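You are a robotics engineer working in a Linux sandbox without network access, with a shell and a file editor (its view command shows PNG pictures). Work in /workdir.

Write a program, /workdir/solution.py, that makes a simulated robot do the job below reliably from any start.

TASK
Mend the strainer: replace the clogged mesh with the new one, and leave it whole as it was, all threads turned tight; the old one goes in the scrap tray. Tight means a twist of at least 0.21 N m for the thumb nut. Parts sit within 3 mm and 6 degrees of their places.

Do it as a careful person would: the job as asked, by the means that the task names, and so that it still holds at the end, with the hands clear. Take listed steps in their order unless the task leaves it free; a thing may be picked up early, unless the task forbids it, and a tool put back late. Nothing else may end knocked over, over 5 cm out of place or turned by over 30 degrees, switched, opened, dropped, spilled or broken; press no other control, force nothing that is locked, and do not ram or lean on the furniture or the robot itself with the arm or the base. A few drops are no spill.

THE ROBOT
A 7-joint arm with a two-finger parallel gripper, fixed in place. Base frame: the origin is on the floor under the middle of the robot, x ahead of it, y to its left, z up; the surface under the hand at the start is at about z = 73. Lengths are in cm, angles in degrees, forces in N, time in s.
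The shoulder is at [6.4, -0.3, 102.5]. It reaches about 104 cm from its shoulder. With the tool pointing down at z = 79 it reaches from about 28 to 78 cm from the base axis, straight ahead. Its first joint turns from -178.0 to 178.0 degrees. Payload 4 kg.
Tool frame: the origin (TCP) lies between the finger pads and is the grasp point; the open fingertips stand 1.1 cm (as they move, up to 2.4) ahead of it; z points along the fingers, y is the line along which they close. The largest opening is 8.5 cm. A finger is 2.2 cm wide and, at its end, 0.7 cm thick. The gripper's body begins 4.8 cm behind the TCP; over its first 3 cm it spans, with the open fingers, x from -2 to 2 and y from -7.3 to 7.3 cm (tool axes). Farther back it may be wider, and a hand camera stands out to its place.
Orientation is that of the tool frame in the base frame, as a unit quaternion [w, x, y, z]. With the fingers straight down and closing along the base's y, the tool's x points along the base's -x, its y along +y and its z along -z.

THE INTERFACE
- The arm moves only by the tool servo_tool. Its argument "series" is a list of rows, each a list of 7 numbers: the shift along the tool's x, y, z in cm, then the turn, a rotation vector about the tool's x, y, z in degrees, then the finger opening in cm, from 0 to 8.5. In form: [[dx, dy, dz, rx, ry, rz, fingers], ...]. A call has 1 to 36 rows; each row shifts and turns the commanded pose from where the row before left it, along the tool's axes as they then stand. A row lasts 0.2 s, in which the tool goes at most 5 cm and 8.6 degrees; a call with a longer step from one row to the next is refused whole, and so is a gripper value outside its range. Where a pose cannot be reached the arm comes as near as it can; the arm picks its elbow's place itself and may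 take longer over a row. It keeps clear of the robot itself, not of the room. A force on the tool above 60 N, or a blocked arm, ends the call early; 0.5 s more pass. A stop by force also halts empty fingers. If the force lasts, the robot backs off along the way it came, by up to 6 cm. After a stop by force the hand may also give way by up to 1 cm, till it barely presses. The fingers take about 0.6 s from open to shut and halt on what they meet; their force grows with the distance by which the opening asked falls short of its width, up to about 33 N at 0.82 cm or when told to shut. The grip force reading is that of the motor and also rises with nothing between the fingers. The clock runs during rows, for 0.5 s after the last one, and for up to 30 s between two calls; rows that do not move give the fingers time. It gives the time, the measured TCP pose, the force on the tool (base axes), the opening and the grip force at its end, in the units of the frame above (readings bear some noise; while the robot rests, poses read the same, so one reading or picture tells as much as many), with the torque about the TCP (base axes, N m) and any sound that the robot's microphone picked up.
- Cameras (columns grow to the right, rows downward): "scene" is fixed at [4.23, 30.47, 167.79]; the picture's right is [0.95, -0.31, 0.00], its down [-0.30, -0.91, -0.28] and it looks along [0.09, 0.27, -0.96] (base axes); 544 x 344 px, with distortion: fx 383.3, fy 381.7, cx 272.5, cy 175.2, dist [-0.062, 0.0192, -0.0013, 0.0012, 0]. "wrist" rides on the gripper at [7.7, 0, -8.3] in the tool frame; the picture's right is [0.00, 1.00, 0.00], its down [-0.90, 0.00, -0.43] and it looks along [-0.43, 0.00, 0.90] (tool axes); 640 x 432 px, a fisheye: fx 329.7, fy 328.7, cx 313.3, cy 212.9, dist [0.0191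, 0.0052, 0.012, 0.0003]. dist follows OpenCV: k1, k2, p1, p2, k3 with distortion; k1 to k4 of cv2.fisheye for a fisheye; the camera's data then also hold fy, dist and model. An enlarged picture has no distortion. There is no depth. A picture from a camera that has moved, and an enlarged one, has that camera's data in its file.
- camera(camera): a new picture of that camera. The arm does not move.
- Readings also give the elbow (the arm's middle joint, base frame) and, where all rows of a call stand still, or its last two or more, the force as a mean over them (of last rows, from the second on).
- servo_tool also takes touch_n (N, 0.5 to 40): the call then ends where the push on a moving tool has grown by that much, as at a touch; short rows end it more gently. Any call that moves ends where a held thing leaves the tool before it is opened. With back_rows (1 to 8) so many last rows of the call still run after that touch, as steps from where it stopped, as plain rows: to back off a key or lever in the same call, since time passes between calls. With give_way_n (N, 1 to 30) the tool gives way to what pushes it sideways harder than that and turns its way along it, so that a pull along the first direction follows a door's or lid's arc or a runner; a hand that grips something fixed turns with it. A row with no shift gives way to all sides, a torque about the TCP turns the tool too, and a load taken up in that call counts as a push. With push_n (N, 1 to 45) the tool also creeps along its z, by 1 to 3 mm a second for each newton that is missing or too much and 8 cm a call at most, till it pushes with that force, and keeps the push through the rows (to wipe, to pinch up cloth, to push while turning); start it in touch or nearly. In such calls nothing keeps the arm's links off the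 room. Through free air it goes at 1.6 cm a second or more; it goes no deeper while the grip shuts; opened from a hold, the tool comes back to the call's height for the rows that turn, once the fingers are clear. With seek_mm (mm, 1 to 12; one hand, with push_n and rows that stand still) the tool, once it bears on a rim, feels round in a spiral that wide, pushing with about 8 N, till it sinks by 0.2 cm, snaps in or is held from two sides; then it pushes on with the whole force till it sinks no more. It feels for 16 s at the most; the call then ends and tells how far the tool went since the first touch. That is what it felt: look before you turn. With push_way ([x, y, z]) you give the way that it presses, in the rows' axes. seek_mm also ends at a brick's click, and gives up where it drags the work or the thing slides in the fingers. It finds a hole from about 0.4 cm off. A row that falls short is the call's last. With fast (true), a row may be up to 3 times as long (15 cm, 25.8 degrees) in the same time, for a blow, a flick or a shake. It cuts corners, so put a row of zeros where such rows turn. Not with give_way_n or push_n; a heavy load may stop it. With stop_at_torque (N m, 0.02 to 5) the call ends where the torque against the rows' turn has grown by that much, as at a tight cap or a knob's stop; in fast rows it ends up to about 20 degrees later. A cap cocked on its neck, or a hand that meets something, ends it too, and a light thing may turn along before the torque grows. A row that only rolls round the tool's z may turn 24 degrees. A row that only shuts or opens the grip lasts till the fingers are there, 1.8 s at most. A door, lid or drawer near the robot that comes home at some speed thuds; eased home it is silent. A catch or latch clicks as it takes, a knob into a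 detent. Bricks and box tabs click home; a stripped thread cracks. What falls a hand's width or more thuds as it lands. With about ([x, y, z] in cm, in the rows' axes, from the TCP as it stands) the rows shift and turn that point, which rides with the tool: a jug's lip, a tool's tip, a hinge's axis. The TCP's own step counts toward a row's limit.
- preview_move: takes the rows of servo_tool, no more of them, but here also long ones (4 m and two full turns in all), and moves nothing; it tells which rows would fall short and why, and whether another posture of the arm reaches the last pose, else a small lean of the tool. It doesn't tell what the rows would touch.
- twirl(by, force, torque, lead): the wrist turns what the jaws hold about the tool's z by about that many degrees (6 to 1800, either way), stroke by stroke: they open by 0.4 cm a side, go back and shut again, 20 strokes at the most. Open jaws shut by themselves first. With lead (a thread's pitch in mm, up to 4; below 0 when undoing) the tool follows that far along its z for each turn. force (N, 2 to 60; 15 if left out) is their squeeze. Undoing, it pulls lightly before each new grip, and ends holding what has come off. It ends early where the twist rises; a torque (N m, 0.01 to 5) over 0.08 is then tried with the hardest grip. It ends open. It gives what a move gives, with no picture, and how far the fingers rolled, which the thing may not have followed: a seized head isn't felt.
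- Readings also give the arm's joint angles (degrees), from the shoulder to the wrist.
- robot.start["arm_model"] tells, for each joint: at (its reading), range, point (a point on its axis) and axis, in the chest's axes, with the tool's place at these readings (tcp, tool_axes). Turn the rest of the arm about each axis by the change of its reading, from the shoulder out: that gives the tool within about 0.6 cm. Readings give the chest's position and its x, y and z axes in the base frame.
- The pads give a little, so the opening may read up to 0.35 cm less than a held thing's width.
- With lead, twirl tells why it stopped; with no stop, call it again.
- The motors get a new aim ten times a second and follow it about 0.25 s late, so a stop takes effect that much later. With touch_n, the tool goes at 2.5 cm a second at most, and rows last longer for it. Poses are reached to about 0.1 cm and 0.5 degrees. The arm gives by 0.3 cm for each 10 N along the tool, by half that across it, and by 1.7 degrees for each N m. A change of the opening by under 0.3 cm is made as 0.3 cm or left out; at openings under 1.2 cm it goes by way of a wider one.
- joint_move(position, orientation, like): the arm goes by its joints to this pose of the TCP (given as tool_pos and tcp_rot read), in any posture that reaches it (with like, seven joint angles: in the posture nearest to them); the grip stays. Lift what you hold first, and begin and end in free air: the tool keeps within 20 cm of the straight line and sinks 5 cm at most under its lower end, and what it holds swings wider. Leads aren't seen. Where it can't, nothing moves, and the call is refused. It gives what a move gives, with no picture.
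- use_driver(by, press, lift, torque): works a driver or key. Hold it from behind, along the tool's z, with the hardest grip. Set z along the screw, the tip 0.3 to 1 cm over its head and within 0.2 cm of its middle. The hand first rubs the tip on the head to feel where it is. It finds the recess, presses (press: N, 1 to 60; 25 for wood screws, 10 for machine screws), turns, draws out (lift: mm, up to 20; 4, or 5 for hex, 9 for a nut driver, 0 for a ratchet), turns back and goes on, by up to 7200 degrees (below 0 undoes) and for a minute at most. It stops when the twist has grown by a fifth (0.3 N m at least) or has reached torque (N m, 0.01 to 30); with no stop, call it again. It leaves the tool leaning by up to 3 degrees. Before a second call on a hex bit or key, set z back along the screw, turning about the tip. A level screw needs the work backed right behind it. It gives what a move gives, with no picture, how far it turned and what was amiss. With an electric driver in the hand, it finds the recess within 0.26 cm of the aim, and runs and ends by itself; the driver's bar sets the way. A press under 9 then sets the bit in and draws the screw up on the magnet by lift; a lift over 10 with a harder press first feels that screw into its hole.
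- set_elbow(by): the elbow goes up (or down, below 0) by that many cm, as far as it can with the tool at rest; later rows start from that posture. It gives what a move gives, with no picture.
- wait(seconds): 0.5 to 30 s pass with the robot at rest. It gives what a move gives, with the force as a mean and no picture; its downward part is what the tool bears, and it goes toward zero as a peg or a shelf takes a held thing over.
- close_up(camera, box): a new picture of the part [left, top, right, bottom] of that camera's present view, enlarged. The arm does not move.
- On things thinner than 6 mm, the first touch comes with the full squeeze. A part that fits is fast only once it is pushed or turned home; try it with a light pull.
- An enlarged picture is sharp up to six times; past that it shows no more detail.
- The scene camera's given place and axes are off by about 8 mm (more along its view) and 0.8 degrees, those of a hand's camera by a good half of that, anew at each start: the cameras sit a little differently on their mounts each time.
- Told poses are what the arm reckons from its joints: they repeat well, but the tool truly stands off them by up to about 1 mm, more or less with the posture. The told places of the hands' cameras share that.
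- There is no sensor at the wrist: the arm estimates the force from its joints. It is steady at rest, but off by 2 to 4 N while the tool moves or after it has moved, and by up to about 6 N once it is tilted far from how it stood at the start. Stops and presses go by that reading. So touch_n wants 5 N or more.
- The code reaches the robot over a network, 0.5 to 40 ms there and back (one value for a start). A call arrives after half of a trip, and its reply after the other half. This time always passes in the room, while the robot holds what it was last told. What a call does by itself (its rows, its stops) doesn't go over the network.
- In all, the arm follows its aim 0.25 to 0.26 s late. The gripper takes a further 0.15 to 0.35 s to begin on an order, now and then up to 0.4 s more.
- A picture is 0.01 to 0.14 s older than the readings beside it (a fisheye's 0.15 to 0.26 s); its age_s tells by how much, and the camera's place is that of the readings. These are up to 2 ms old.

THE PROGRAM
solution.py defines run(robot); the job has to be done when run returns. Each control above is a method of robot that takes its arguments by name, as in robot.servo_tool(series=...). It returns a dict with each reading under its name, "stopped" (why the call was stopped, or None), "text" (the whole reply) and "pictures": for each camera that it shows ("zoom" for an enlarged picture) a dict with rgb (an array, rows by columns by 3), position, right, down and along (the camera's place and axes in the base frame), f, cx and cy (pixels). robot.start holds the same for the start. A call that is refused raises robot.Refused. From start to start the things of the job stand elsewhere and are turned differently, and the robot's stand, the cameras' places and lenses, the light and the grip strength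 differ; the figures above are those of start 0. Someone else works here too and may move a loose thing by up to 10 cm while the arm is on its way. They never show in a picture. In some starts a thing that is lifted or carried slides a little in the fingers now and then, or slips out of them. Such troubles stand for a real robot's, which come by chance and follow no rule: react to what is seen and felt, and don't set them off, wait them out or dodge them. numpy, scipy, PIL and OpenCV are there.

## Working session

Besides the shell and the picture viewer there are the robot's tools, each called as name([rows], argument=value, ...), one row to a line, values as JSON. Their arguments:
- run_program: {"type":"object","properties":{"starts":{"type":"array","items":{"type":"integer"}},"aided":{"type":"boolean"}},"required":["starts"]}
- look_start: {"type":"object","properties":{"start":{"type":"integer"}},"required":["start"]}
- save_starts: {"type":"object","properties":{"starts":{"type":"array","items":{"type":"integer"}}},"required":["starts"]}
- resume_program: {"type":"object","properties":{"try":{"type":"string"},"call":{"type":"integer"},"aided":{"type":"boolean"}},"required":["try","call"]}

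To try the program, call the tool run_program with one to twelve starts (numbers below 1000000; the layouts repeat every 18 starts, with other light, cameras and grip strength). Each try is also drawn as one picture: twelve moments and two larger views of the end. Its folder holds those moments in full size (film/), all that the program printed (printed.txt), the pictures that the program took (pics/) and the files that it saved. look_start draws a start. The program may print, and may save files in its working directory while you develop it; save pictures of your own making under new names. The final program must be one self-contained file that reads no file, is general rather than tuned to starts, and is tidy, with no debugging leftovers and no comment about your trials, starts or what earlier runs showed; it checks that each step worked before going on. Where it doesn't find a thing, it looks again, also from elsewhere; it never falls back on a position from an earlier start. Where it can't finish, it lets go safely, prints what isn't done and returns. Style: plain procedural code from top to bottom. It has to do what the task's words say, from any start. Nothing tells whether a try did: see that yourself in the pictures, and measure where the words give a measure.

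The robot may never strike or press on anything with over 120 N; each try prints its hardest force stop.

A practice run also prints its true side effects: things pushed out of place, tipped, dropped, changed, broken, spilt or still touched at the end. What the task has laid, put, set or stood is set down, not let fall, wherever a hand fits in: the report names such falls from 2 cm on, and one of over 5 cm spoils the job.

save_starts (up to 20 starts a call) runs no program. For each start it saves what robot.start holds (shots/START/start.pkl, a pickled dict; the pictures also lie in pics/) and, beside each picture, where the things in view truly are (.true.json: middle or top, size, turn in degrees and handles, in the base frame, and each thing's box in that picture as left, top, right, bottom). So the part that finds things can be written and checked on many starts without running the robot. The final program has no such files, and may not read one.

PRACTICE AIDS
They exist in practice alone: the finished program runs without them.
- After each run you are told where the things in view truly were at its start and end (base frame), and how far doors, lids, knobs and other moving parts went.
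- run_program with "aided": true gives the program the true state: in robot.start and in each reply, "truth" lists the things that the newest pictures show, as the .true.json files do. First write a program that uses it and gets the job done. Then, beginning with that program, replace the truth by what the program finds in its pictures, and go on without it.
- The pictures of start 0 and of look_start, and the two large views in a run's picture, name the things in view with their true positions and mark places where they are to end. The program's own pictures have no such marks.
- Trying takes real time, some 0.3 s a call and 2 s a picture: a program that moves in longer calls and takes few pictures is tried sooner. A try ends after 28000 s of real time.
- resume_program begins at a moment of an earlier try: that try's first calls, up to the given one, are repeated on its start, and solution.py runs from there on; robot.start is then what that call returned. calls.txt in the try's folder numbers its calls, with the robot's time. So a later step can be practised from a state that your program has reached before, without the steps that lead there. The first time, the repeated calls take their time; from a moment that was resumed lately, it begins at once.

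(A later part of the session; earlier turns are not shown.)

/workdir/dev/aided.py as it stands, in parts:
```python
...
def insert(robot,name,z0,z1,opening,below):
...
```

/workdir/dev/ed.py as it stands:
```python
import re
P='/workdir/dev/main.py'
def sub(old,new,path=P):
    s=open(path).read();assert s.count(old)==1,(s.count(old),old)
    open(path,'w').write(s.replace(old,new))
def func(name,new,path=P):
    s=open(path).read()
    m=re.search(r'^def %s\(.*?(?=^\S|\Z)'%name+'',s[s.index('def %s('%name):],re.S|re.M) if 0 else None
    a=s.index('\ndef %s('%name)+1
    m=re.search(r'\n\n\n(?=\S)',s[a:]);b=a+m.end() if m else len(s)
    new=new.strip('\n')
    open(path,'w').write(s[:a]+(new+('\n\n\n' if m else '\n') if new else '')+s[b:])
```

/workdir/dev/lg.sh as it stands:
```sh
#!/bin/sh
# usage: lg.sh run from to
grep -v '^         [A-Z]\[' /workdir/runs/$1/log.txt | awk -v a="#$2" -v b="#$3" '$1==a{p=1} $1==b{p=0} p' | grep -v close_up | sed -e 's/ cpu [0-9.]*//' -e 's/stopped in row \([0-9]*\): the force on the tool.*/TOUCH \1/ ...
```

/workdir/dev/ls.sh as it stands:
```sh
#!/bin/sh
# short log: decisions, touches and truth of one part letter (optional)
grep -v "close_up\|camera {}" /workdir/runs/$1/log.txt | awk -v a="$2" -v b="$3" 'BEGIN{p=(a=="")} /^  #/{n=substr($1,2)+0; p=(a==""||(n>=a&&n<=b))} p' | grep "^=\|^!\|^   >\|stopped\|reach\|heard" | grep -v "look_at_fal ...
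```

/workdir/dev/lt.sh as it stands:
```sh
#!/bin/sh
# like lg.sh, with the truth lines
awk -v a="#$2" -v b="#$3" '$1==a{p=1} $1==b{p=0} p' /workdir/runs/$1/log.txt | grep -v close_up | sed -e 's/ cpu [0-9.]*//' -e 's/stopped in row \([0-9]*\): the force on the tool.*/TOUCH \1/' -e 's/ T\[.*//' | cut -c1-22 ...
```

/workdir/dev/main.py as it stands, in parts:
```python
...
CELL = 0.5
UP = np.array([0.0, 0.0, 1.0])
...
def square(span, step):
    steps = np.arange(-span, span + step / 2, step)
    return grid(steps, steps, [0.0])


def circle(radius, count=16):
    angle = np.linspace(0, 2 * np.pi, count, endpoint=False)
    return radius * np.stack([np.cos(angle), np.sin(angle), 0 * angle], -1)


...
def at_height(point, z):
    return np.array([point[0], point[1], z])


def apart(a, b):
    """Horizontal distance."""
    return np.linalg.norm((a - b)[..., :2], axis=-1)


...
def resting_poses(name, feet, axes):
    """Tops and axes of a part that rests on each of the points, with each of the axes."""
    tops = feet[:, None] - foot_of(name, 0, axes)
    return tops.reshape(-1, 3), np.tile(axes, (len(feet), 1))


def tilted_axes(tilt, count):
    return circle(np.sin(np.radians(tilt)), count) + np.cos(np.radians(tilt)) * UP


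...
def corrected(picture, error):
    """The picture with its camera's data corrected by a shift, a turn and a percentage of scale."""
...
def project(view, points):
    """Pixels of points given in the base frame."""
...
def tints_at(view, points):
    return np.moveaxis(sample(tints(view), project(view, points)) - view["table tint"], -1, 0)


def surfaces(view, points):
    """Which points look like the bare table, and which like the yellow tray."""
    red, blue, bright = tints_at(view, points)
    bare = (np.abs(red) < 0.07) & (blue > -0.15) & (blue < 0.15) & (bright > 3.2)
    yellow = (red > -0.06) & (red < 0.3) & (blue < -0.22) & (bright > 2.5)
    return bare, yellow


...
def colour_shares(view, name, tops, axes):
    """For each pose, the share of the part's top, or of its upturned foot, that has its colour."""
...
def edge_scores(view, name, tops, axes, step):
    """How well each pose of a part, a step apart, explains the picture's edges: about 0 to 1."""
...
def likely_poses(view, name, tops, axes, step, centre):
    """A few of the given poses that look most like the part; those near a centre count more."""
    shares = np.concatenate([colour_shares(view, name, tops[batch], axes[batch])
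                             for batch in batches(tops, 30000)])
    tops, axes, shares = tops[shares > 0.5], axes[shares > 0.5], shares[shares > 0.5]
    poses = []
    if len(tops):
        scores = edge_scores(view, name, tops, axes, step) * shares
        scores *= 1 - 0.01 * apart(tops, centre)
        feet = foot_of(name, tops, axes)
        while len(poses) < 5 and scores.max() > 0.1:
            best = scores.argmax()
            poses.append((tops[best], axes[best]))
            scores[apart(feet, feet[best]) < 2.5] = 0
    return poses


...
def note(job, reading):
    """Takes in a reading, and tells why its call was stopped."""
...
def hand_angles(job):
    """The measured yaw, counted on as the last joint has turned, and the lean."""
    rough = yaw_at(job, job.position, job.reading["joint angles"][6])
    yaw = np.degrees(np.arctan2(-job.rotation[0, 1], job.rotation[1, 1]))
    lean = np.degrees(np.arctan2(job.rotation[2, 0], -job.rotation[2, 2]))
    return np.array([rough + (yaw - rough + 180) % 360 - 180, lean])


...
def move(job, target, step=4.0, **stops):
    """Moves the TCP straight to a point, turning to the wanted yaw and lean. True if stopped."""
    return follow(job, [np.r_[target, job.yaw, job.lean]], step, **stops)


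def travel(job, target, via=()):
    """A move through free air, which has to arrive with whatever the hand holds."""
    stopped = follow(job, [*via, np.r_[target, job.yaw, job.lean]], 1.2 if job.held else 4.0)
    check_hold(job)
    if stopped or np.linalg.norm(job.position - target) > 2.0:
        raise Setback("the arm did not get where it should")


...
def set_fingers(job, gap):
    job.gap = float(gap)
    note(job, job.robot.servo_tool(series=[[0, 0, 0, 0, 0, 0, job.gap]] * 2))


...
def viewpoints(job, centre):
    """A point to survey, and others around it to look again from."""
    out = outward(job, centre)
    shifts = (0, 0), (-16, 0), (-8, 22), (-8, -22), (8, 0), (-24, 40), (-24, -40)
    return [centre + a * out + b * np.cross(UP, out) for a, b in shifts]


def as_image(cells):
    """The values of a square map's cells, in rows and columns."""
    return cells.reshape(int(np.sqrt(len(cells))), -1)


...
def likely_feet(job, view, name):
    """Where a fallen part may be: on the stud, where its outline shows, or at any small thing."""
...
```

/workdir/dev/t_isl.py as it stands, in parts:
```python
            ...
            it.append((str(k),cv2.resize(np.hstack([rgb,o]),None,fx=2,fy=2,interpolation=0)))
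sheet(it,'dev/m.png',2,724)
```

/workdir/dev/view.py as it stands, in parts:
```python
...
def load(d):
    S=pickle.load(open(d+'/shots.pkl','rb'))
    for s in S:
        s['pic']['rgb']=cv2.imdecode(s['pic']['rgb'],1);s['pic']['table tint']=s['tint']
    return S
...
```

```bash
cd /workdir; bash dev/lt.sh 034_start82 203 211 | cut -c1-200; bash dev/ls.sh 034_start82 210 310 | grep "likely_feet\|-5[0-9]\.\|!!!\|choose" | cut -c1-200 | head -30; bash dev/lg.sh 034_start82 210 310 | grep servo | cut -c1-70 | head -20
```

```text
   > fit_part new mesh top [74.04 -9.68 79.12] axis [ 0. -0.  1.] sup 0.84 col 1.00 err [-0.06  0.02 -0.08]
  #204 servo {'n': 3} t 557.6 [74.15, -9.78, 81.99] F [-0.8, 2.3, 0.3] tz 0.14 gap 6.0 0.0 q [-7, 65, 6, 38, -6, 77, -12]  
  #205 servo {'touch_n': 7, 'n': 25} t 563.2 [74.12, -9.72, 78.98] F [-0.9, 1.4, 1.2] tz 0.02 gap 6.0 0.1 q [-6, 67, 6, 40, -6, 73, -13]  
  #206 servo {'n': 2} t 564.7 [74.12, -9.71, 79.0] F [-2.3, 0.8, -0.4] tz 0.03 gap 3.56 18.1 q [-6, 67, 6, 40, -6, 73, -13]  
   > note_hold hold [-0.01  0.   -0.24] upright 0
   > clearing_lifts [10.5]
  #207 servo {'n': 6} t 566.4 [74.16, -9.73, 83.47] F [0.1, 1.6, 0.2] tz 0.1 gap 3.56 18.5 q [-7, 64, 6, 37, -6, 79, -13]  
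         N[51.5,-6.9,73.8]/94.0/0 C[58.6,-20.0,77.7]/-104.0/0 R[48.8,-28.5,73.7]/-137.0/0 O[58.3,8.6,76.5]/-71.0/0 M[74.1,-9.7,80.6]/-147.0/1
   > choose_turn new mesh roll 0 lean 0
   > clearing_lifts [10.5 11.3 12.1 13.  13.9 20.7 20.7 20.7 20.7 20.7 20.7 20.7 20.7]
@@@@@ drop new mesh
  #208 servo {'n': 19} t 571.0 [67.11, -6.98, 93.73] F [0.6, 0.1, -0.1] tz -0.03 gap 4.05 0.1 q [-5, 47, 3, 56, -2, 78, 1]  
         N[51.5,-6.9,73.8]/94.0/0 C[58.6,-20.0,77.7]/-104.0/0 R[48.8,-28.5,73.7]/-137.0/0 O[58.3,8.6,76.5]/-71.0/0 M[72.3,-27.5,74.8]/57.0/90
  #209 servo {'n': 2} t 572.3 [67.11, -6.98, 93.72] F [0.4, 0.9, -0.4] tz -0.05 gap 3.15 0.0 q [-5, 47, 3, 56, -2, 78, 1]  
         N[51.5,-6.9,73.8]/94.0/0 C[58.6,-20.0,77.7]/-104.0/0 R[48.8,-28.5,73.7]/-137.0/0 O[58.3,8.6,76.5]/-71.0/0 M[57.2,-51.2,74.8]/-123.0/90
  #210 wait {'seconds': 2} t 574.8 [67.11, -6.98, 93.72] F [0.4, 0.9, -0.6] tz -0.03 gap 3.15 0.0 q [-5, 47, 3, 56, -2, 78, 1]  
         N[51.5,-6.9,73.8]/94.0/0 C[58.6,-20.0,77.7]/-104.0/0 R[48.8,-28.5,73.7]/-137.0/0 O[58.3,8.6,76.5]/-71.0/0 M[51.6,-58.6,74.8]/-113.0/90
!!!!! setback the new mesh slipped out of the fingers
===== refit new mesh
!!!!! setback the new mesh slipped out of the fingers
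   > likely_feet new mesh [[66.6, -7.0, 76.0], [61.6, -6.5, 73.0], [81.6, 17.0, 73.0], [27.1, -4.5, 73.0], [28.1, 5.0, 73.0], [69.4, 36.4, 73.0], [59.6, 36.5, 73.0]]
   > likely_feet new mesh [[66.2, -6.2, 73.0], [67.7, -8.7, 73.0], [58.7, 33.8, 73.0], [68.2, 35.8, 73.0], [59.2, 36.3, 73.0]]
   > likely_feet new mesh [[66.1, -6.5, 76.0], [67.2, -12.7, 73.0], [58.3, -17.4, 73.0], [59.2, -26.2, 73.0], [37.2, -19.7, 73.0], [33.7, -16.7, 73.0], [59.7, 36.3, 73.0]]
   > likely_feet new mesh [[67.7, -5.9, 73.0], [66.2, -7.9, 73.0], [89.9, -3.6, 73.0], [42.7, 1.1, 73.0], [41.7, 5.6, 73.0], [82.2, 17.1, 73.0]]
   > likely_feet new mesh [[67.6, -6.9, 73.0], [88.1, -9.9, 73.0], [37.1, -30.9, 73.0], [30.1, -23.9, 73.0], [69.2, 35.8, 73.0], [60.1, 36.1, 73.0]]
   > likely_feet new mesh [[67.3, -8.5, 73.0], [65.6, -6.0, 76.0], [82.3, 17.5, 73.0], [35.8, -5.0, 73.0], [27.6, -7.7, 73.0], [58.8, 37.0, 73.0]]
   > likely_feet new mesh [[66.2, -7.5, 73.0], [69.2, -8.0, 73.0], [67.1, -10.0, 76.0], [64.6, -9.5, 76.0], [62.2, -16.0, 73.0], [83.2, -4.2, 73.0], [56.6, -21.5, 73.0]]
   > choose_turn new mesh roll -106 lean -20
   > choose_turn new mesh roll -118 lean -20
   > choose_turn new mesh roll -94 lean -20
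   > choose_turn new mesh roll -131 lean -20
   > choose_turn new mesh roll -81 lean -20
   > choose_turn new mesh roll -106 lean -20
!!!!! setback the new mesh is no longer where it was seen
  #211 servo {'n': 4} t 576.1 [67.11, -6.99, 97.08] F [0.5, 0.6, -1.2]
  #212 servo {'n': 7} t 578.0 [57.09, -5.94, 111.0] F [0.4, 1.0, 1.4] 
  #223 servo {'n': 6} t 590.8 [41.34, -4.05, 110.98] F [-1.3, 1.8, 1.7
  #232 servo {'n': 8} t 601.9 [51.99, 13.04, 110.98] F [0.4, 1.2, -0.9
  #243 servo {'n': 12} t 616.5 [47.95, -23.13, 111.2] F [0.3, 2.7, 2.2
  #253 servo {'n': 8} t 629.7 [65.27, -6.76, 111.03] F [-0.4, 1.9, 3.3
  #263 servo {'n': 13} t 642.3 [40.03, 28.9, 111.13] F [-0.3, 2.5, 1.9
  #273 servo {'n': 19} t 658.0 [32.71, -36.01, 111.03] F [-0.7, 2.8, 2
  #284 servo {'n': 10} t 670.8 [56.77, -18.45, 111.02] F [1.8, 2.2, 0.
  #287 servo {'n': 9} t 674.0 [59.55, 6.63, 111.0] F [-0.3, 1.3, 1.3] 
  #290 servo {'n': 8} t 677.1 [56.02, -16.97, 111.12] F [1.2, 2.8, 2.7
  #293 servo {'n': 9} t 680.4 [58.17, 8.26, 111.05] F [1.4, 0.0, 1.7] 
  #296 servo {'n': 6} t 683.0 [56.5, 20.24, 111.05] F [1.0, -0.1, 0.7]
  #299 servo {'n': 9} t 686.2 [41.83, 40.89, 111.07] F [0.1, 2.5, -0.8
  #302 servo {'n': 10} t 689.6 [57.98, 17.88, 111.1] F [-1.5, 1.7, -1.
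  #305 servo {'touch_n': 12, 'n': 36} t 698.4 [59.82, 29.5, 97.47] F [
  #306 servo {'touch_n': 12, 'n': 12} t 701.3 [60.44, 33.41, 93.01] F 
  #307 servo {'touch_n': 12, 'n': 5} t 702.8 [60.37, 33.47, 90.52] F [
  #308 servo {'n': 3} t 703.9 [60.31, 33.52, 90.06] F [0.0, 1.3, -1.0]
```

```bash
cd /workdir; python - <<'EOF'
import pickle
for run,name in (('034_start83','pump head'),('034_start86','leaflet')):
  S=pickle.load(open('/workdir/runs/%s/shots.pkl'%run,'rb'))
  last=None
  for s in S:
    for t in s['truth'] or []:
        if t['name']==name:
            v=(t.get('centre'),t['yaw'],t.get('tilt'))
            if v!=last: print(run,s['tag'],v); last=v
EOF
bash dev/lt.sh 034_start83 79 86 | cut -c1-200;  bash dev/lt.sh 034_start91 58 66 | cut -c1-200
```

```text
034_start83 11 calibrate ([34.9, 74.1, 74.3], -135.0, 0)
034_start83 100 lay_aside cover ([33.4, 76.7, 74.3], -122.0, 0)
034_start83 130 lay_aside cover ([33.0, 76.9, 74.3], -68.0, 0)
034_start86 6 calibrate ([45.0, -81.6, 86.3], -129.0, 0)
034_start86 254 discard old mesh ([45.9, -82.6, 86.3], -127.0, 0)
  #79 servo {'touch_n': 7, 'n': 25} t 348.4 [55.96, 38.89, 85.11] F [0.4, -0.2, -0.1] tz 0.04 gap 7.85 0.0 q [36, 54, -6, 57, 5, 69, -2]  
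  #80 servo {'n': 2} t 350.4 [56.0, 38.94, 85.11] F [1.6, -0.2, -2.0] tz 0.01 gap 5.54 35.4 q [36, 54, -6, 57, 5, 69, -2]  
         N[50.5,24.5,73.8]/-47.0/0 C[56.0,38.9,80.7]/-45.0/0 O[55.9,39.0,79.9]/-45.0/0 M[30.0,49.9,76.1]/-180.0/0
   > note_hold hold [-0.01 -0.   -0.24] upright 0
   > clearing_lifts [23.9]
  #81 servo {'n': 12} t 353.4 [56.0, 38.99, 96.86] F [1.4, -0.5, -0.8] tz -0.02 gap 5.54 36.0 q [36, 50, -6, 44, 4, 87, -2]  
         N[50.5,24.5,73.8]/-47.0/0 C[56.0,39.0,92.4]/-45.0/0 O[55.9,39.0,79.9]/-45.0/0 M[30.0,49.9,76.1]/-180.0/0
   > free_spot [41.46 44.44 73.  ]
   > choose_turn cover roll 0 lean 0
   > clearing_lifts [23.9 23.9 23.9 23.9 23.9 22.  18.2 17.3 16.4 15.4 14.5 13.5 12.6]
@@@@@ drop cover
  #82 servo {'n': 14} t 356.9 [49.36, 41.47, 94.09] F [0.5, -0.2, 0.2] tz 0.02 gap 6.01 0.0 q [40, 45, -7, 59, 5, 77, -3]  {'heard': 'thud'}
         N[50.5,24.5,73.8]/-47.0/0 C[39.4,70.1,75.8]/29.0/90 O[55.9,39.0,79.9]/-45.0/0 M[30.0,49.9,76.1]/-180.0/0
  #83 servo {'n': 2} t 358.8 [49.37, 41.47, 94.09] F [0.5, -0.2, 0.3] tz 0.01 gap 0.0 27.9 q [40, 45, -7, 59, 5, 77, -3]  
  #84 wait {'seconds': 2} t 361.4 [49.37, 41.47, 94.09] F [0.4, -0.2, 0.3] tz 0.01 gap 0.0 28.1 q [40, 45, -7, 59, 5, 77, -3]  
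!!!!! setback the cover slipped out of the fingers
===== lay_aside cover
  #85 servo {'n': 4} t 362.7 [49.37, 41.41, 97.02] F [2.2, 0.1, -0.3] tz 0.03 gap 8.51 0.1 q [39, 35, -8, 74, 6, 60, -3]  
  #58 servo {'n': 30} t 299.0 [52.45, 42.54, 88.75] F [-0.8, -2.1, -1.7] tz 0.01 gap 4.8 0.0 q [41, 52, -4, 55, 3, 73, -2]  
  #59 servo {'n': 3} t 300.2 [52.45, 42.54, 88.76] F [-0.8, -2.1, -1.7] tz 0.01 gap 4.8 0.1 q [41, 52, -4, 55, 3, 73, -2]  
  #60 servo {'n': 2} t 301.5 [52.45, 42.54, 88.76] F [-1.0, -2.1, -1.8] tz 0.01 gap 3.16 37.7 q [41, 52, -4, 55, 3, 73, -2]  
   > note_hold hold [0.   0.   1.05] upright 0
  #61 servo {'n': 7} t 303.4 [52.43, 42.5, 89.08] F [0.7, -2.1, -2.0] tz -0.06 gap 3.16 38.4 q [41, 51, -4, 55, 3, 74, -1]  
         N[52.4,42.5,87.2]/-42.0/0 C[52.4,42.5,80.7]/-45.0/0 R[52.4,42.5,83.7]/-45.0/0 O[52.4,42.5,79.9]/-45.0/0 M[52.6,59.8,76.1]/152.0/0
   > pull_test True
   > clearing_lifts [17.4]
  #62 servo {'n': 4} t 304.8 [52.45, 42.48, 90.4] F [0.1, -1.4, -1.6] tz 0.0 gap 3.16 37.5 q [41, 51, -4, 54, 3, 76, -1]  
         N[52.4,42.4,88.5]/-42.0/0 C[52.4,42.5,80.7]/-45.0/0 R[52.4,42.5,83.7]/-45.0/0 O[52.4,42.5,79.9]/-45.0/0 M[52.6,59.8,76.1]/152.0/0
   > free_spot [37.9  37.04 73.  ]
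   > choose_turn nut roll 0 lean 0
   > clearing_lifts [17.4 17.4 17.4 17.4 16.5 16.5 11.8 10.8  9.9  9.   8.   7.5  6.1]
@@@@@ drop nut
  #63 servo {'n': 10} t 307.6 [48.2, 40.89, 90.05] F [-0.3, -0.4, 1.6] tz 0.0 gap 3.6 0.0 q [42, 45, -5, 67, 4, 68, -2]  {'heard': 'thud, thud'}
         N[20.9,2.8,6.0]/-25.0/24 C[52.4,42.5,80.7]/-45.0/0 R[52.4,42.5,83.7]/-45.0/0 O[52.4,42.5,79.9]/-45.0/0 M[52.6,59.8,76.1]/152.0/0
  #64 servo {'n': 2} t 309.3 [48.2, 40.9, 90.05] F [-0.3, -0.3, 1.5] tz 0.0 gap 0.0 30.6 q [42, 45, -5, 67, 4, 68, -2]  
         N[45.4,-35.0,1.6]/99.0/90 C[52.4,42.5,80.7]/-45.0/0 R[52.4,42.5,83.7]/-45.0/0 O[52.4,42.5,79.9]/-45.0/0 M[52.6,59.8,76.1]/152.0/0
  #65 wait {'seconds': 2} t 311.8 [48.2, 40.89, 90.05] F [-0.3, -0.4, 1.6] tz 0.0 gap 0.0 30.2 q [42, 45, -5, 67, 4, 68, -2]  
         N[44.8,-41.2,0.8]/-113.0/0 C[52.4,42.5,80.7]/-45.0/0 R[52.4,42.5,83.7]/-45.0/0 O[52.4,42.5,79.9]/-45.0/0 M[52.6,59.8,76.1]/152.0/0
!!!!! setback the nut slipped out of the fingers
===== lay_aside nut
```

```bash
cd /workdir; cat > dev/t_82.py <<'EOF'
import sys;sys.path.insert(0,'dev')
import pickle
from main import *
import main as M
S=pickle.load(open('runs/034_start82/shots.pkl','rb'))
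ims=[]
for s in S:
    n=int(s['tag'].split()[0])
    if n in (244,274):
        p=dict(s['pic']);p['rgb']=cv2.imdecode(p['rgb'],1)
        v=corrected(p,s['err']);v['table tint']=s['tint']
        q=project(v,np.array([51.6,-58.6,74.8]));im=p['rgb'].copy();cv2.circle(im,(int(q[0]),int(q[1])),25,(0,255,0),1);ims.append(im)
        ax=tilted_axes(90,28);tops,axes=resting_poses('new mesh',np.array([51.6,-58.6,73])+square(1.5,.5),ax)
        sh=colour_shares(v,'new mesh',tops,axes);sc=edge_scores(v,'new mesh',tops,axes,.5)
        b=sc.argmax();print(n,'best edge',sc[b],'share',sh[b],'best product',(sc*sh*(sh>.5)).max(), axes[b])
        cells=np.array([51.6,-58.6,74])+square(10,.5);bare,_=surfaces(v,cells);print('\n'.join(''.join('.#'[int(not x)] for x in r) for r in as_image(bare)[::2]))
cv2.imwrite('dev/m.png',np.hstack(ims)[...,::-1])
EOF
python dev/t_82.py
```

```text
244 best edge 0.6388978868419882 share 1.0 best product 0.6388978868419882 [ 9.00968868e-01 -4.33883739e-01  6.12323400e-17]
################.........................
################.........................
################.........................
################.........................
################.........................
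################.........................
################.........................
######################...................
#########################................
#########################................
########################.................
#######################..................
######################...................
######################...................
################.........................
################.........................
################.........................
################.........................
################.........................
################.........................
#################........................
274 best edge 0.08814591811896466 share 0.0 best product 0.0 [-9.00968868e-01  4.33883739e-01  6.12323400e-17]
###############..........................
###############..........................
###############..........................
#################........................
###################......................
####################.....................
######################...................
#######################..................
#########################................
##########################...............
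###########################..............
#############################............
##############################...........
###############################..........
#################################........
##################################.......
###################################......
####################################.....
######################################...
#######################################..
########################################.
```

View /workdir/dev/m.png

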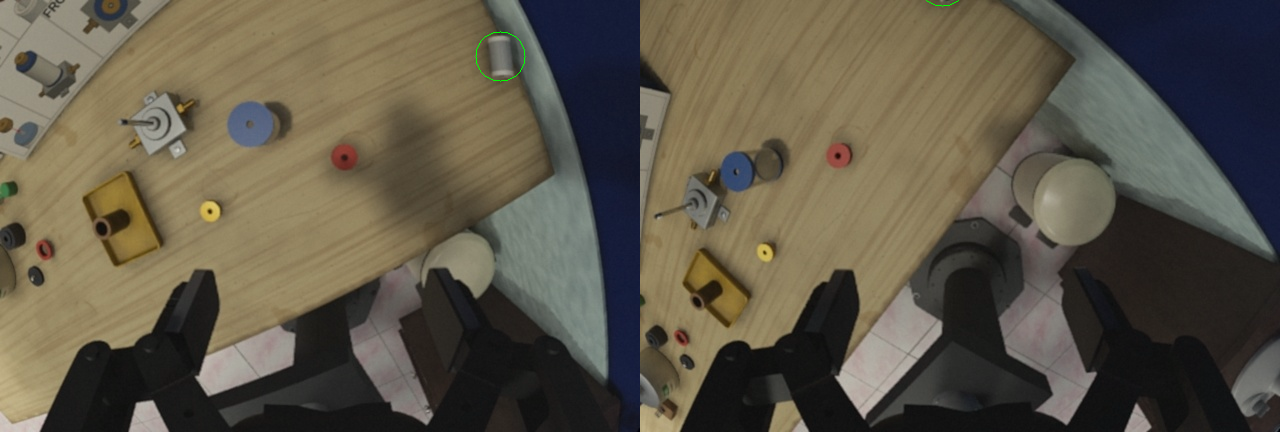

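```bash
cd /workdir/dev; python - <<'EOF'
from ed import *
sub("scores *= 1 - 0.01 * apart(tops, centre)","scores *= 1 - 0.01 * np.minimum(apart(tops, centre), 25)")
EOF
cd ..; cat > dev/t_82.py <<'EOF'
import sys;sys.path.insert(0,'dev')
import pickle
from main import *
import main as M
S=pickle.load(open('runs/034_start82/shots.pkl','rb'))
for s in S:
    n=int(s['tag'].split()[0])
    if n in (244,):
        p=dict(s['pic']);p['rgb']=cv2.imdecode(p['rgb'],1)
        v=corrected(p,s['err']);v['table tint']=s['tint']
        o=np.array([67.11,-6.98,93.7])
        job=SimpleNamespace(table=s['table'],axis=s['axis'],places=s['places'],shoulder=s['shoulder'],fallen={'new mesh':o})
        job.cells=at_height(viewpoints(job,o)[3],job.table+1)+square(45,CELL);job.bare,job.yellow=surfaces(v,job.cells)
        print(np.round(likely_feet(job,v,'new mesh'),1).tolist())
EOF
python dev/t_82.py; bash dev/lt.sh 034_start83 98 132 | grep -v "look_at_fallen.*sup -\?0.[0-6]\|choose_turn" | cut -c1-190
```

```text
[[67.1, -7.0, 76.8], [67.1, -7.0, 78.8], [66.2, -7.9, 73.0], [82.2, 17.1, 73.0], [51.7, -58.4, 73.0], [14.7, 12.6, 73.0], [14.2, -40.4, 73.0]]
  #98 servo {'touch_n': 12, 'n': 29} t 396.0 [40.96, 66.71, 84.54] F [1.2, -0.5, -0.3] tz 0.11 gap 7.85 0.0 q [40, 72, -63, 45, 53, 66, -163]  
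  #99 servo {'n': 3} t 397.1 [40.86, 66.7, 84.02] F [1.2, -1.2, -0.9] tz 0.17 gap 7.85 0.1 q [40, 72, -63, 46, 53, 65, -163]  
   > look_at_fallen cover foot [39.39 70.11 73.  ] axis [ 0.49 -0.87  0.  ] sup 0.89
  #101 servo {'n': 3} t 398.5 [40.95, 66.86, 80.06] F [1.5, -0.4, -1.4] tz 0.21 gap 7.85 0.0 q [40, 76, -63, 46, 55, 62, -164]  
  #102 servo {'touch_n': 7, 'n': 26} t 404.2 [41.07, 66.91, 77.0] F [0.9, 0.2, 0.5] tz 0.19 gap 7.85 0.0 q [40, 78, -61, 48, 56, 59, -164]  
  #103 servo {'n': 2} t 406.0 [41.02, 66.89, 77.16] F [1.3, -1.4, 2.6] tz 0.1 gap 5.84 35.6 q [40, 78, -61, 48, 56, 59, -164]  
         N[50.5,24.5,73.8]/-47.0/0 C[40.0,71.2,75.8]/15.0/90 R[55.9,39.0,83.7]/-45.0/0 O[55.9,39.0,79.9]/-45.0/0 M[30.0,49.9,76.1]/-180.0/0
   > note_hold hold [ 1.31 -0.    0.93] upright 70
   > clearing_lifts [11.1]
  #104 servo {'n': 8} t 408.2 [41.02, 66.92, 84.01] F [0.7, -0.8, -1.7] tz 0.24 gap 5.84 35.3 q [41, 73, -64, 44, 54, 66, -163]  
         N[50.5,24.5,73.8]/-47.0/0 C[40.0,71.3,82.7]/15.0/90 R[55.9,39.0,83.7]/-45.0/0 O[55.9,39.0,79.9]/-45.0/0 M[30.0,49.9,76.1]/-180.0/0
   > free_spot [41.71 45.42 73.  ]
   > clearing_lifts [11.1 11.  11.  11.  11.  11.  11.  11.  11.8 11.  11.  11.  11. ]
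  #105 servo {'n': 28} t 414.5 [41.75, 45.39, 83.98] F [0.6, -0.3, -1.9] tz 0.04 gap 5.78 31.5 q [39, 76, -70, 40, 63, 109, -9]  
         N[50.5,24.5,73.8]/-47.0/0 C[40.3,41.0,82.6]/163.0/90 R[55.9,39.0,83.7]/-45.0/0 O[55.9,39.0,79.9]/-45.0/0 M[30.0,49.9,76.1]/-180.0/0
   > clearing_lifts [11.  11.1 11.1 11.2 11.3 11.4 11.5 11.5 11.6 11.7 11.8 11.9 11.9]
  #106 servo {'n': 28} t 420.8 [41.21, 44.14, 84.94] F [2.5, -0.2, -2.4] tz 0.3 gap 5.78 31.7 q [-12, 100, -78, 132, 173, 56, -80]  
         N[50.5,24.5,73.8]/-47.0/0 C[42.1,45.3,80.4]/103.0/7 R[55.9,39.0,83.7]/-45.0/0 O[55.9,39.0,79.9]/-45.0/0 M[30.0,49.9,76.1]/-180.0/0
  #107 servo {'touch_n': 6.5, 'n': 36} t 426.4 [41.24, 44.19, 82.51] F [2.5, -0.4, 0.6] tz 0.27 gap 5.78 31.3 q [-12, 106, -78, 131, 175, 57, -74] TOUCH 26
         N[50.5,24.5,73.8]/-47.0/0 C[42.2,45.3,78.0]/103.0/6 R[55.9,39.0,83.7]/-45.0/0 O[55.9,39.0,79.9]/-45.0/0 M[30.0,49.9,76.1]/-180.0/0
  #108 servo {'n': 2} t 427.8 [41.24, 44.19, 82.5] F [2.3, -0.4, -0.1] tz 0.29 gap 7.85 0.1 q [-12, 106, -78, 131, 175, 57, -74]  
         N[50.5,24.5,73.8]/-47.0/0 C[42.7,45.1,77.7]/101.0/0 R[55.9,39.0,83.7]/-45.0/0 O[55.9,39.0,79.9]/-45.0/0 M[30.0,49.9,76.1]/-180.0/0
  #109 servo {'n': 4} t 429.1 [41.27, 44.15, 87.55] F [1.1, 0.2, -3.0] tz 0.06 gap 7.85 0.0 q [-11, 98, -83, 133, 166, 58, -76]  
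  #110 servo {'n': 13} t 432.4 [41.18, 44.17, 89.53] F [0.9, -1.0, -0.5] tz 0.04 gap 7.85 0.0 q [21, 65, -80, 72, 63, 89, -24]  
   > turn_and_lay 
  #111 servo {'n': 3} t 433.5 [41.17, 44.21, 91.96] F [1.1, 0.4, 0.3] tz -0.04 gap 7.85 0.2 q [22, 63, -80, 70, 62, 91, -22]  
  #112 servo {'n': 8} t 435.6 [41.21, 44.13, 112.03] F [1.0, 0.2, -1.8] tz 0.0 gap 7.85 0.2 q [33, 50, -74, 37, 52, 113, -6]  
  #113 joint {'position': [33.811398511179476, 35.37691496982552, 112.0]} t 439.5 [33.83, 35.38, 112.03] F [0.6, -1.5, -0.9] tz 0.09 gap 7.85 0.1 q [51, 19, -1, 70, 0, 91, 0]  
  #114 servo {'n': 4} t 440.9 [35.48, 37.55, 110.98] F [1.3, -1.1, -1.0] tz 0.09 gap 8.51 0.1 q [50, 14, -2, 80, 0, 74, 0]  
  #115 camera {}
   > likely_feet cover [[42.7, 45.4, 73.0], [45.2, 51.9, 73.0], [49.2, 43.4, 73.0], [48.7, 48.9, 73.0], [49.7, 45.9, 73.0]]
   > look_at_fallen cover foot [42.84 45.14 73.  ] axis [-0.03 -0.02  1.  ] sup 0.94
  #123 servo {'n': 6} t 456.2 [46.45, 29.75, 110.98] F [0.7, 0.3, -1.4] tz -0.07 gap 8.51 0.2 q [39, 17, 4, 75, -2, 76, 2]  
  #124 camera {}
   > look_at_fallen cover foot [42.66 44.91 73.  ] axis [ 0. -0.  1.] sup 0.94
  #126 servo {'touch_n': 12, 'n': 36} t 465.9 [43.62, 41.12, 97.45] F [1.6, -2.0, -0.8] tz 0.05 gap 7.85 0.1 q [48, 35, 0, 72, 0, 71, -1]  
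  #127 servo {'touch_n': 12, 'n': 12} t 469.1 [42.71, 44.93, 92.97] F [0.8, -0.4, -1.1] tz 0.06 gap 7.85 0.0 q [50, 42, -1, 66, 1, 72, 0]  
  #128 servo {'touch_n': 12, 'n': 13} t 472.2 [42.7, 44.95, 86.92] F [-1.5, -0.1, 0.4] tz 0.14 gap 7.85 0.1 q [51, 46, 1, 71, 0, 63, 0]  
  #129 servo {'n': 3} t 473.3 [42.75, 44.86, 86.34] F [0.8, -0.7, -0.2] tz 0.07 gap 7.85 0.0 q [51, 46, 0, 72, 0, 62, 1]  
   > fit_part cover top [42.74 45.02 82.34] axis [0. 0. 1.] sup 1.00 col 1.00 err [ 0.04 -0.08 -0.04]
  #131 servo {'n': 3} t 474.6 [42.7, 45.05, 85.17] F [0.2, -0.7, -1.5] tz 0.08 gap 7.85 0.1 q [51, 47, 0, 72, 0, 61, 0]  
```

```bash
cd /workdir; cat > dev/b.py <<'EOF'
def q(job, tag): print(tag, [round(a) for a in job.reading['joint angles']], job.position.round(1), hand_angles(job).round(), job.reading['elbow'], job.reading['time_s'], job.reading['finger_gap'], (job.reading.get('stopped') or '')[:80])
def body(job):
    q(job, 'start')
    job.gap = 0.0
    note(job, job.robot.set_elbow(by=30)); q(job, 'elbow')
    job.lean = 70
    move(job, np.array([41.21, 44.14, 84.94])); q(job, 'lean')
    move(job, np.array([41.21, 44.14, 82.6]), step=0.3); q(job, 'down')
    set_fingers(job, 7.8)
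    travel(job, job.position + 5 * UP); job.lean = 0
    move(job, job.position + 2 * UP); q(job, 'unlean')
EOF
python dev/resume.py 034_start83 105 dev/b.py; for r in runs/034_start*; do grep -o " q \[[^]]*\]" $r/log.txt | tr -d 'q[],' | awk -v r=$r '{if($2>m)m=$2} END{printf "%s %d; ", substr(r,15), m}'; done
```

```text
built 100 lay_aside cover ['nut', 'retainer', 'old mesh', 'new mesh']
72 92; 82 67; 83 106; 84 86; 85 95; 86 116; 87 54; 88 53; 89 98; 90 105; 91 58; 93 71; 
```

resume_program(try="034_start83", call=105)

```text
start 83: the program ran to its end; ended at 430 s after 6 calls; force stops 0; side effects: dp head was pushed out of place; picture: runs/035_start83/film.png
truly, at the start (base frame, cm): new mesh middle [30.0, 49.9, 76.1], turned -180.0 degrees; strainer cover middle [55.9, 39.0, 80.7], turned -45.0 degrees; thumb nut middle [55.9, 39.0, 86.1], turned -45.0 degrees; clogged mesh middle [55.9, 39.0, 79.9], turned -45.0 degrees; scrap top [69.0, 20.9, 73.4], turned -52.0 degrees; scrap tray middle [69.0, 20.9, 74.1], turned -52.0 degrees
truly, at the end (base frame, cm): new mesh middle [30.0, 49.9, 76.1], turned -180.0 degrees; mesh retainer middle [55.9, 39.0, 83.7], turned -45.0 degrees; strainer cover middle [42.7, 45.0, 77.7], turned 100.0 degrees; thumb nut middle [50.5, 24.5, 73.8], turned -47.0 degrees; clogged mesh middle [55.9, 39.0, 79.9], turned -45.0 degrees; scrap top [69.0, 20.9, 73.4], turned -52.0 degrees; neck seal middle [26.9, 61.6, 73.6], turned -45.0 degrees; screw collar middle [27.3, 70.4, 74.8], turned 135.0 degrees; valve ball middle [19.5, 64.8, 74.3], turned -45.0 degrees; ball rest middle [19.5, 64.8, 73.4], turned 135.0 degrees; pump head middle [33.0, 76.9, 74.3], turned -68.0 degrees; leaflet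 middle [77.7, 53.0, 86.3], turned -57.0 degrees; scrap tray middle [69.0, 20.9, 74.1], turned -52.0 degrees; dispenser pot middle [16.3, 78.6, 78.4], turned -45.0 degrees
start [39, 76, -70, 40, 63, 109, -9] [41.8 45.4 84. ] [247. -20.] [38.41, 24.71, 113.1] 414.5 5.78 
elbow [39, 76, -68, 40, 61, 108, -9] [41.8 45.4 84. ] [247. -20.] [38.2, 24.69, 113.59] 417.6 5.78 
lean [-12, 106, -84, 132, 168, 59, -69] [41.2 44.2 85. ] [247.  70.] [45.39, -9.69, 91.19] 421.5 5.78 
down [-13, 110, -81, 132, 172, 59, -68] [41.2 44.1 82.6] [246.  70.] [44.61, -9.79, 88.69] 424.0 5.78 
unlean [21, 66, -82, 72, 65, 90, -25] [41.2 44.1 89.6] [246.  -0.] [42.09, 12.81, 119.91] 429.9 7.85 
calls 111
```

```bash
cd /workdir; cat > dev/b.py <<'EOF'
def q(job, tag): print(tag, [round(a) for a in job.reading['joint angles']], job.position.round(1), hand_angles(job).round(), job.reading['elbow'], job.reading['time_s'], job.reading['finger_gap'], (job.reading.get('stopped') or '')[:80], [v[:150] for k, v in job.reading.items() if k.startswith('out of')])
def body(job):
    q(job, 'start')
    job.gap = 0.0
    for by in (2, 4):
        note(job, job.robot.set_elbow(by=by)); q(job, 'elbow %d' % by)
    job.lean = 20
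    move(job, np.array([41.21, 44.14, 84.94])); q(job, 'lean20')
    for by in (3, 10, 30):
        note(job, job.robot.set_elbow(by=by)); q(job, 'elbow %d' % by)
    job.lean = 70
    move(job, np.array([41.21, 44.14, 84.94])); q(job, 'lean70')
    note(job, job.robot.set_elbow(by=30)); q(job, 'elbow')
EOF
python dev/resume.py 034_start83 105 dev/b.py
```

```text
built 100 lay_aside cover ['nut', 'retainer', 'old mesh', 'new mesh']
```

resume_program(try="034_start83", call=105)

```text
start 83: the program ran to its end; ended at 428 s after 8 calls; force stops 0; side effects: dp head was pushed out of place; os bowl is still touched; picture: runs/036_start83/film.png
truly, at the start (base frame, cm): new mesh middle [30.0, 49.9, 76.1], turned -180.0 degrees; strainer cover middle [55.9, 39.0, 80.7], turned -45.0 degrees; thumb nut middle [55.9, 39.0, 86.1], turned -45.0 degrees; clogged mesh middle [55.9, 39.0, 79.9], turned -45.0 degrees; scrap top [69.0, 20.9, 73.4], turned -52.0 degrees; scrap tray middle [69.0, 20.9, 74.1], turned -52.0 degrees
truly, at the end (base frame, cm): new mesh middle [30.0, 49.9, 76.1], turned -180.0 degrees; mesh retainer middle [55.9, 39.0, 83.7], turned -45.0 degrees; strainer cover middle [42.1, 45.4, 80.3], turned 103.0 degrees; thumb nut middle [50.5, 24.5, 73.8], turned -47.0 degrees; clogged mesh middle [55.9, 39.0, 79.9], turned -45.0 degrees; scrap top [69.0, 20.9, 73.4], turned -52.0 degrees; neck seal middle [26.9, 61.6, 73.6], turned -45.0 degrees; screw collar middle [27.3, 70.4, 74.8], turned 135.0 degrees; valve ball middle [19.5, 64.8, 74.3], turned -45.0 degrees; ball rest middle [19.5, 64.8, 73.4], turned 135.0 degrees; pump head middle [33.0, 76.9, 74.3], turned -68.0 degrees; leaflet middle [77.7, 53.0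, 86.3], turned -57.0 degrees; scrap tray middle [69.0, 20.9, 74.1], turned -52.0 degrees; dispenser pot middle [16.3, 78.6, 78.4], turned -45.0 degrees
start [39, 76, -71, 40, 63, 109, -9] [41.7 45.4 84. ] [247. -20.] [38.41, 24.71, 113.1] 414.5 5.71  []
elbow 2 [39, 74, -62, 40, 56, 106, -8] [41.8 45.4 84. ] [247. -20.] [37.7, 24.79, 114.79] 415.9 5.71  []
elbow 4 [43, 69, -42, 40, 39, 100, -2] [41.6 45.4 83.8] [247. -20.] [35.2, 26.11, 117.91] 417.6 5.71  []
lean20 [20, 44, -45, 99, 47, 33, -21] [41.4 44.1 85. ] [247.  20.] [33.6, 9.29, 132.9] 419.9 5.71  []
elbow 3 [30, 39, -28, 100, 26, 27, -4] [41.3 44.1 85.1] [247.  20.] [29.2, 12.4, 135.31] 421.5 5.71  []
elbow 10 [33, 38, -22, 100, 17, 26, 4] [41.4 44.1 85.1] [247.  20.] [27.71, 13.6, 135.89] 422.7 5.71  ['row 1']
elbow 30 [39, 36, -13, 100, 4, 25, 15] [41.4 44.1 85.1] [247.  20.] [25.69, 15.22, 136.39] 424.0 5.71  ['row 1']
lean70 [10, 64, -36, 133, 22, -64, 36] [41.2 44.2 84.9] [247.  70.] [43.2, 5.71, 121.39] 426.6 5.71  []
elbow [28, 56, -11, 134, 28, -74, 13] [41.2 44.2 84.9] [247.  70.] [37.09, 15.81, 126.0] 428.2 5.71  ['row 1']
calls 113
```

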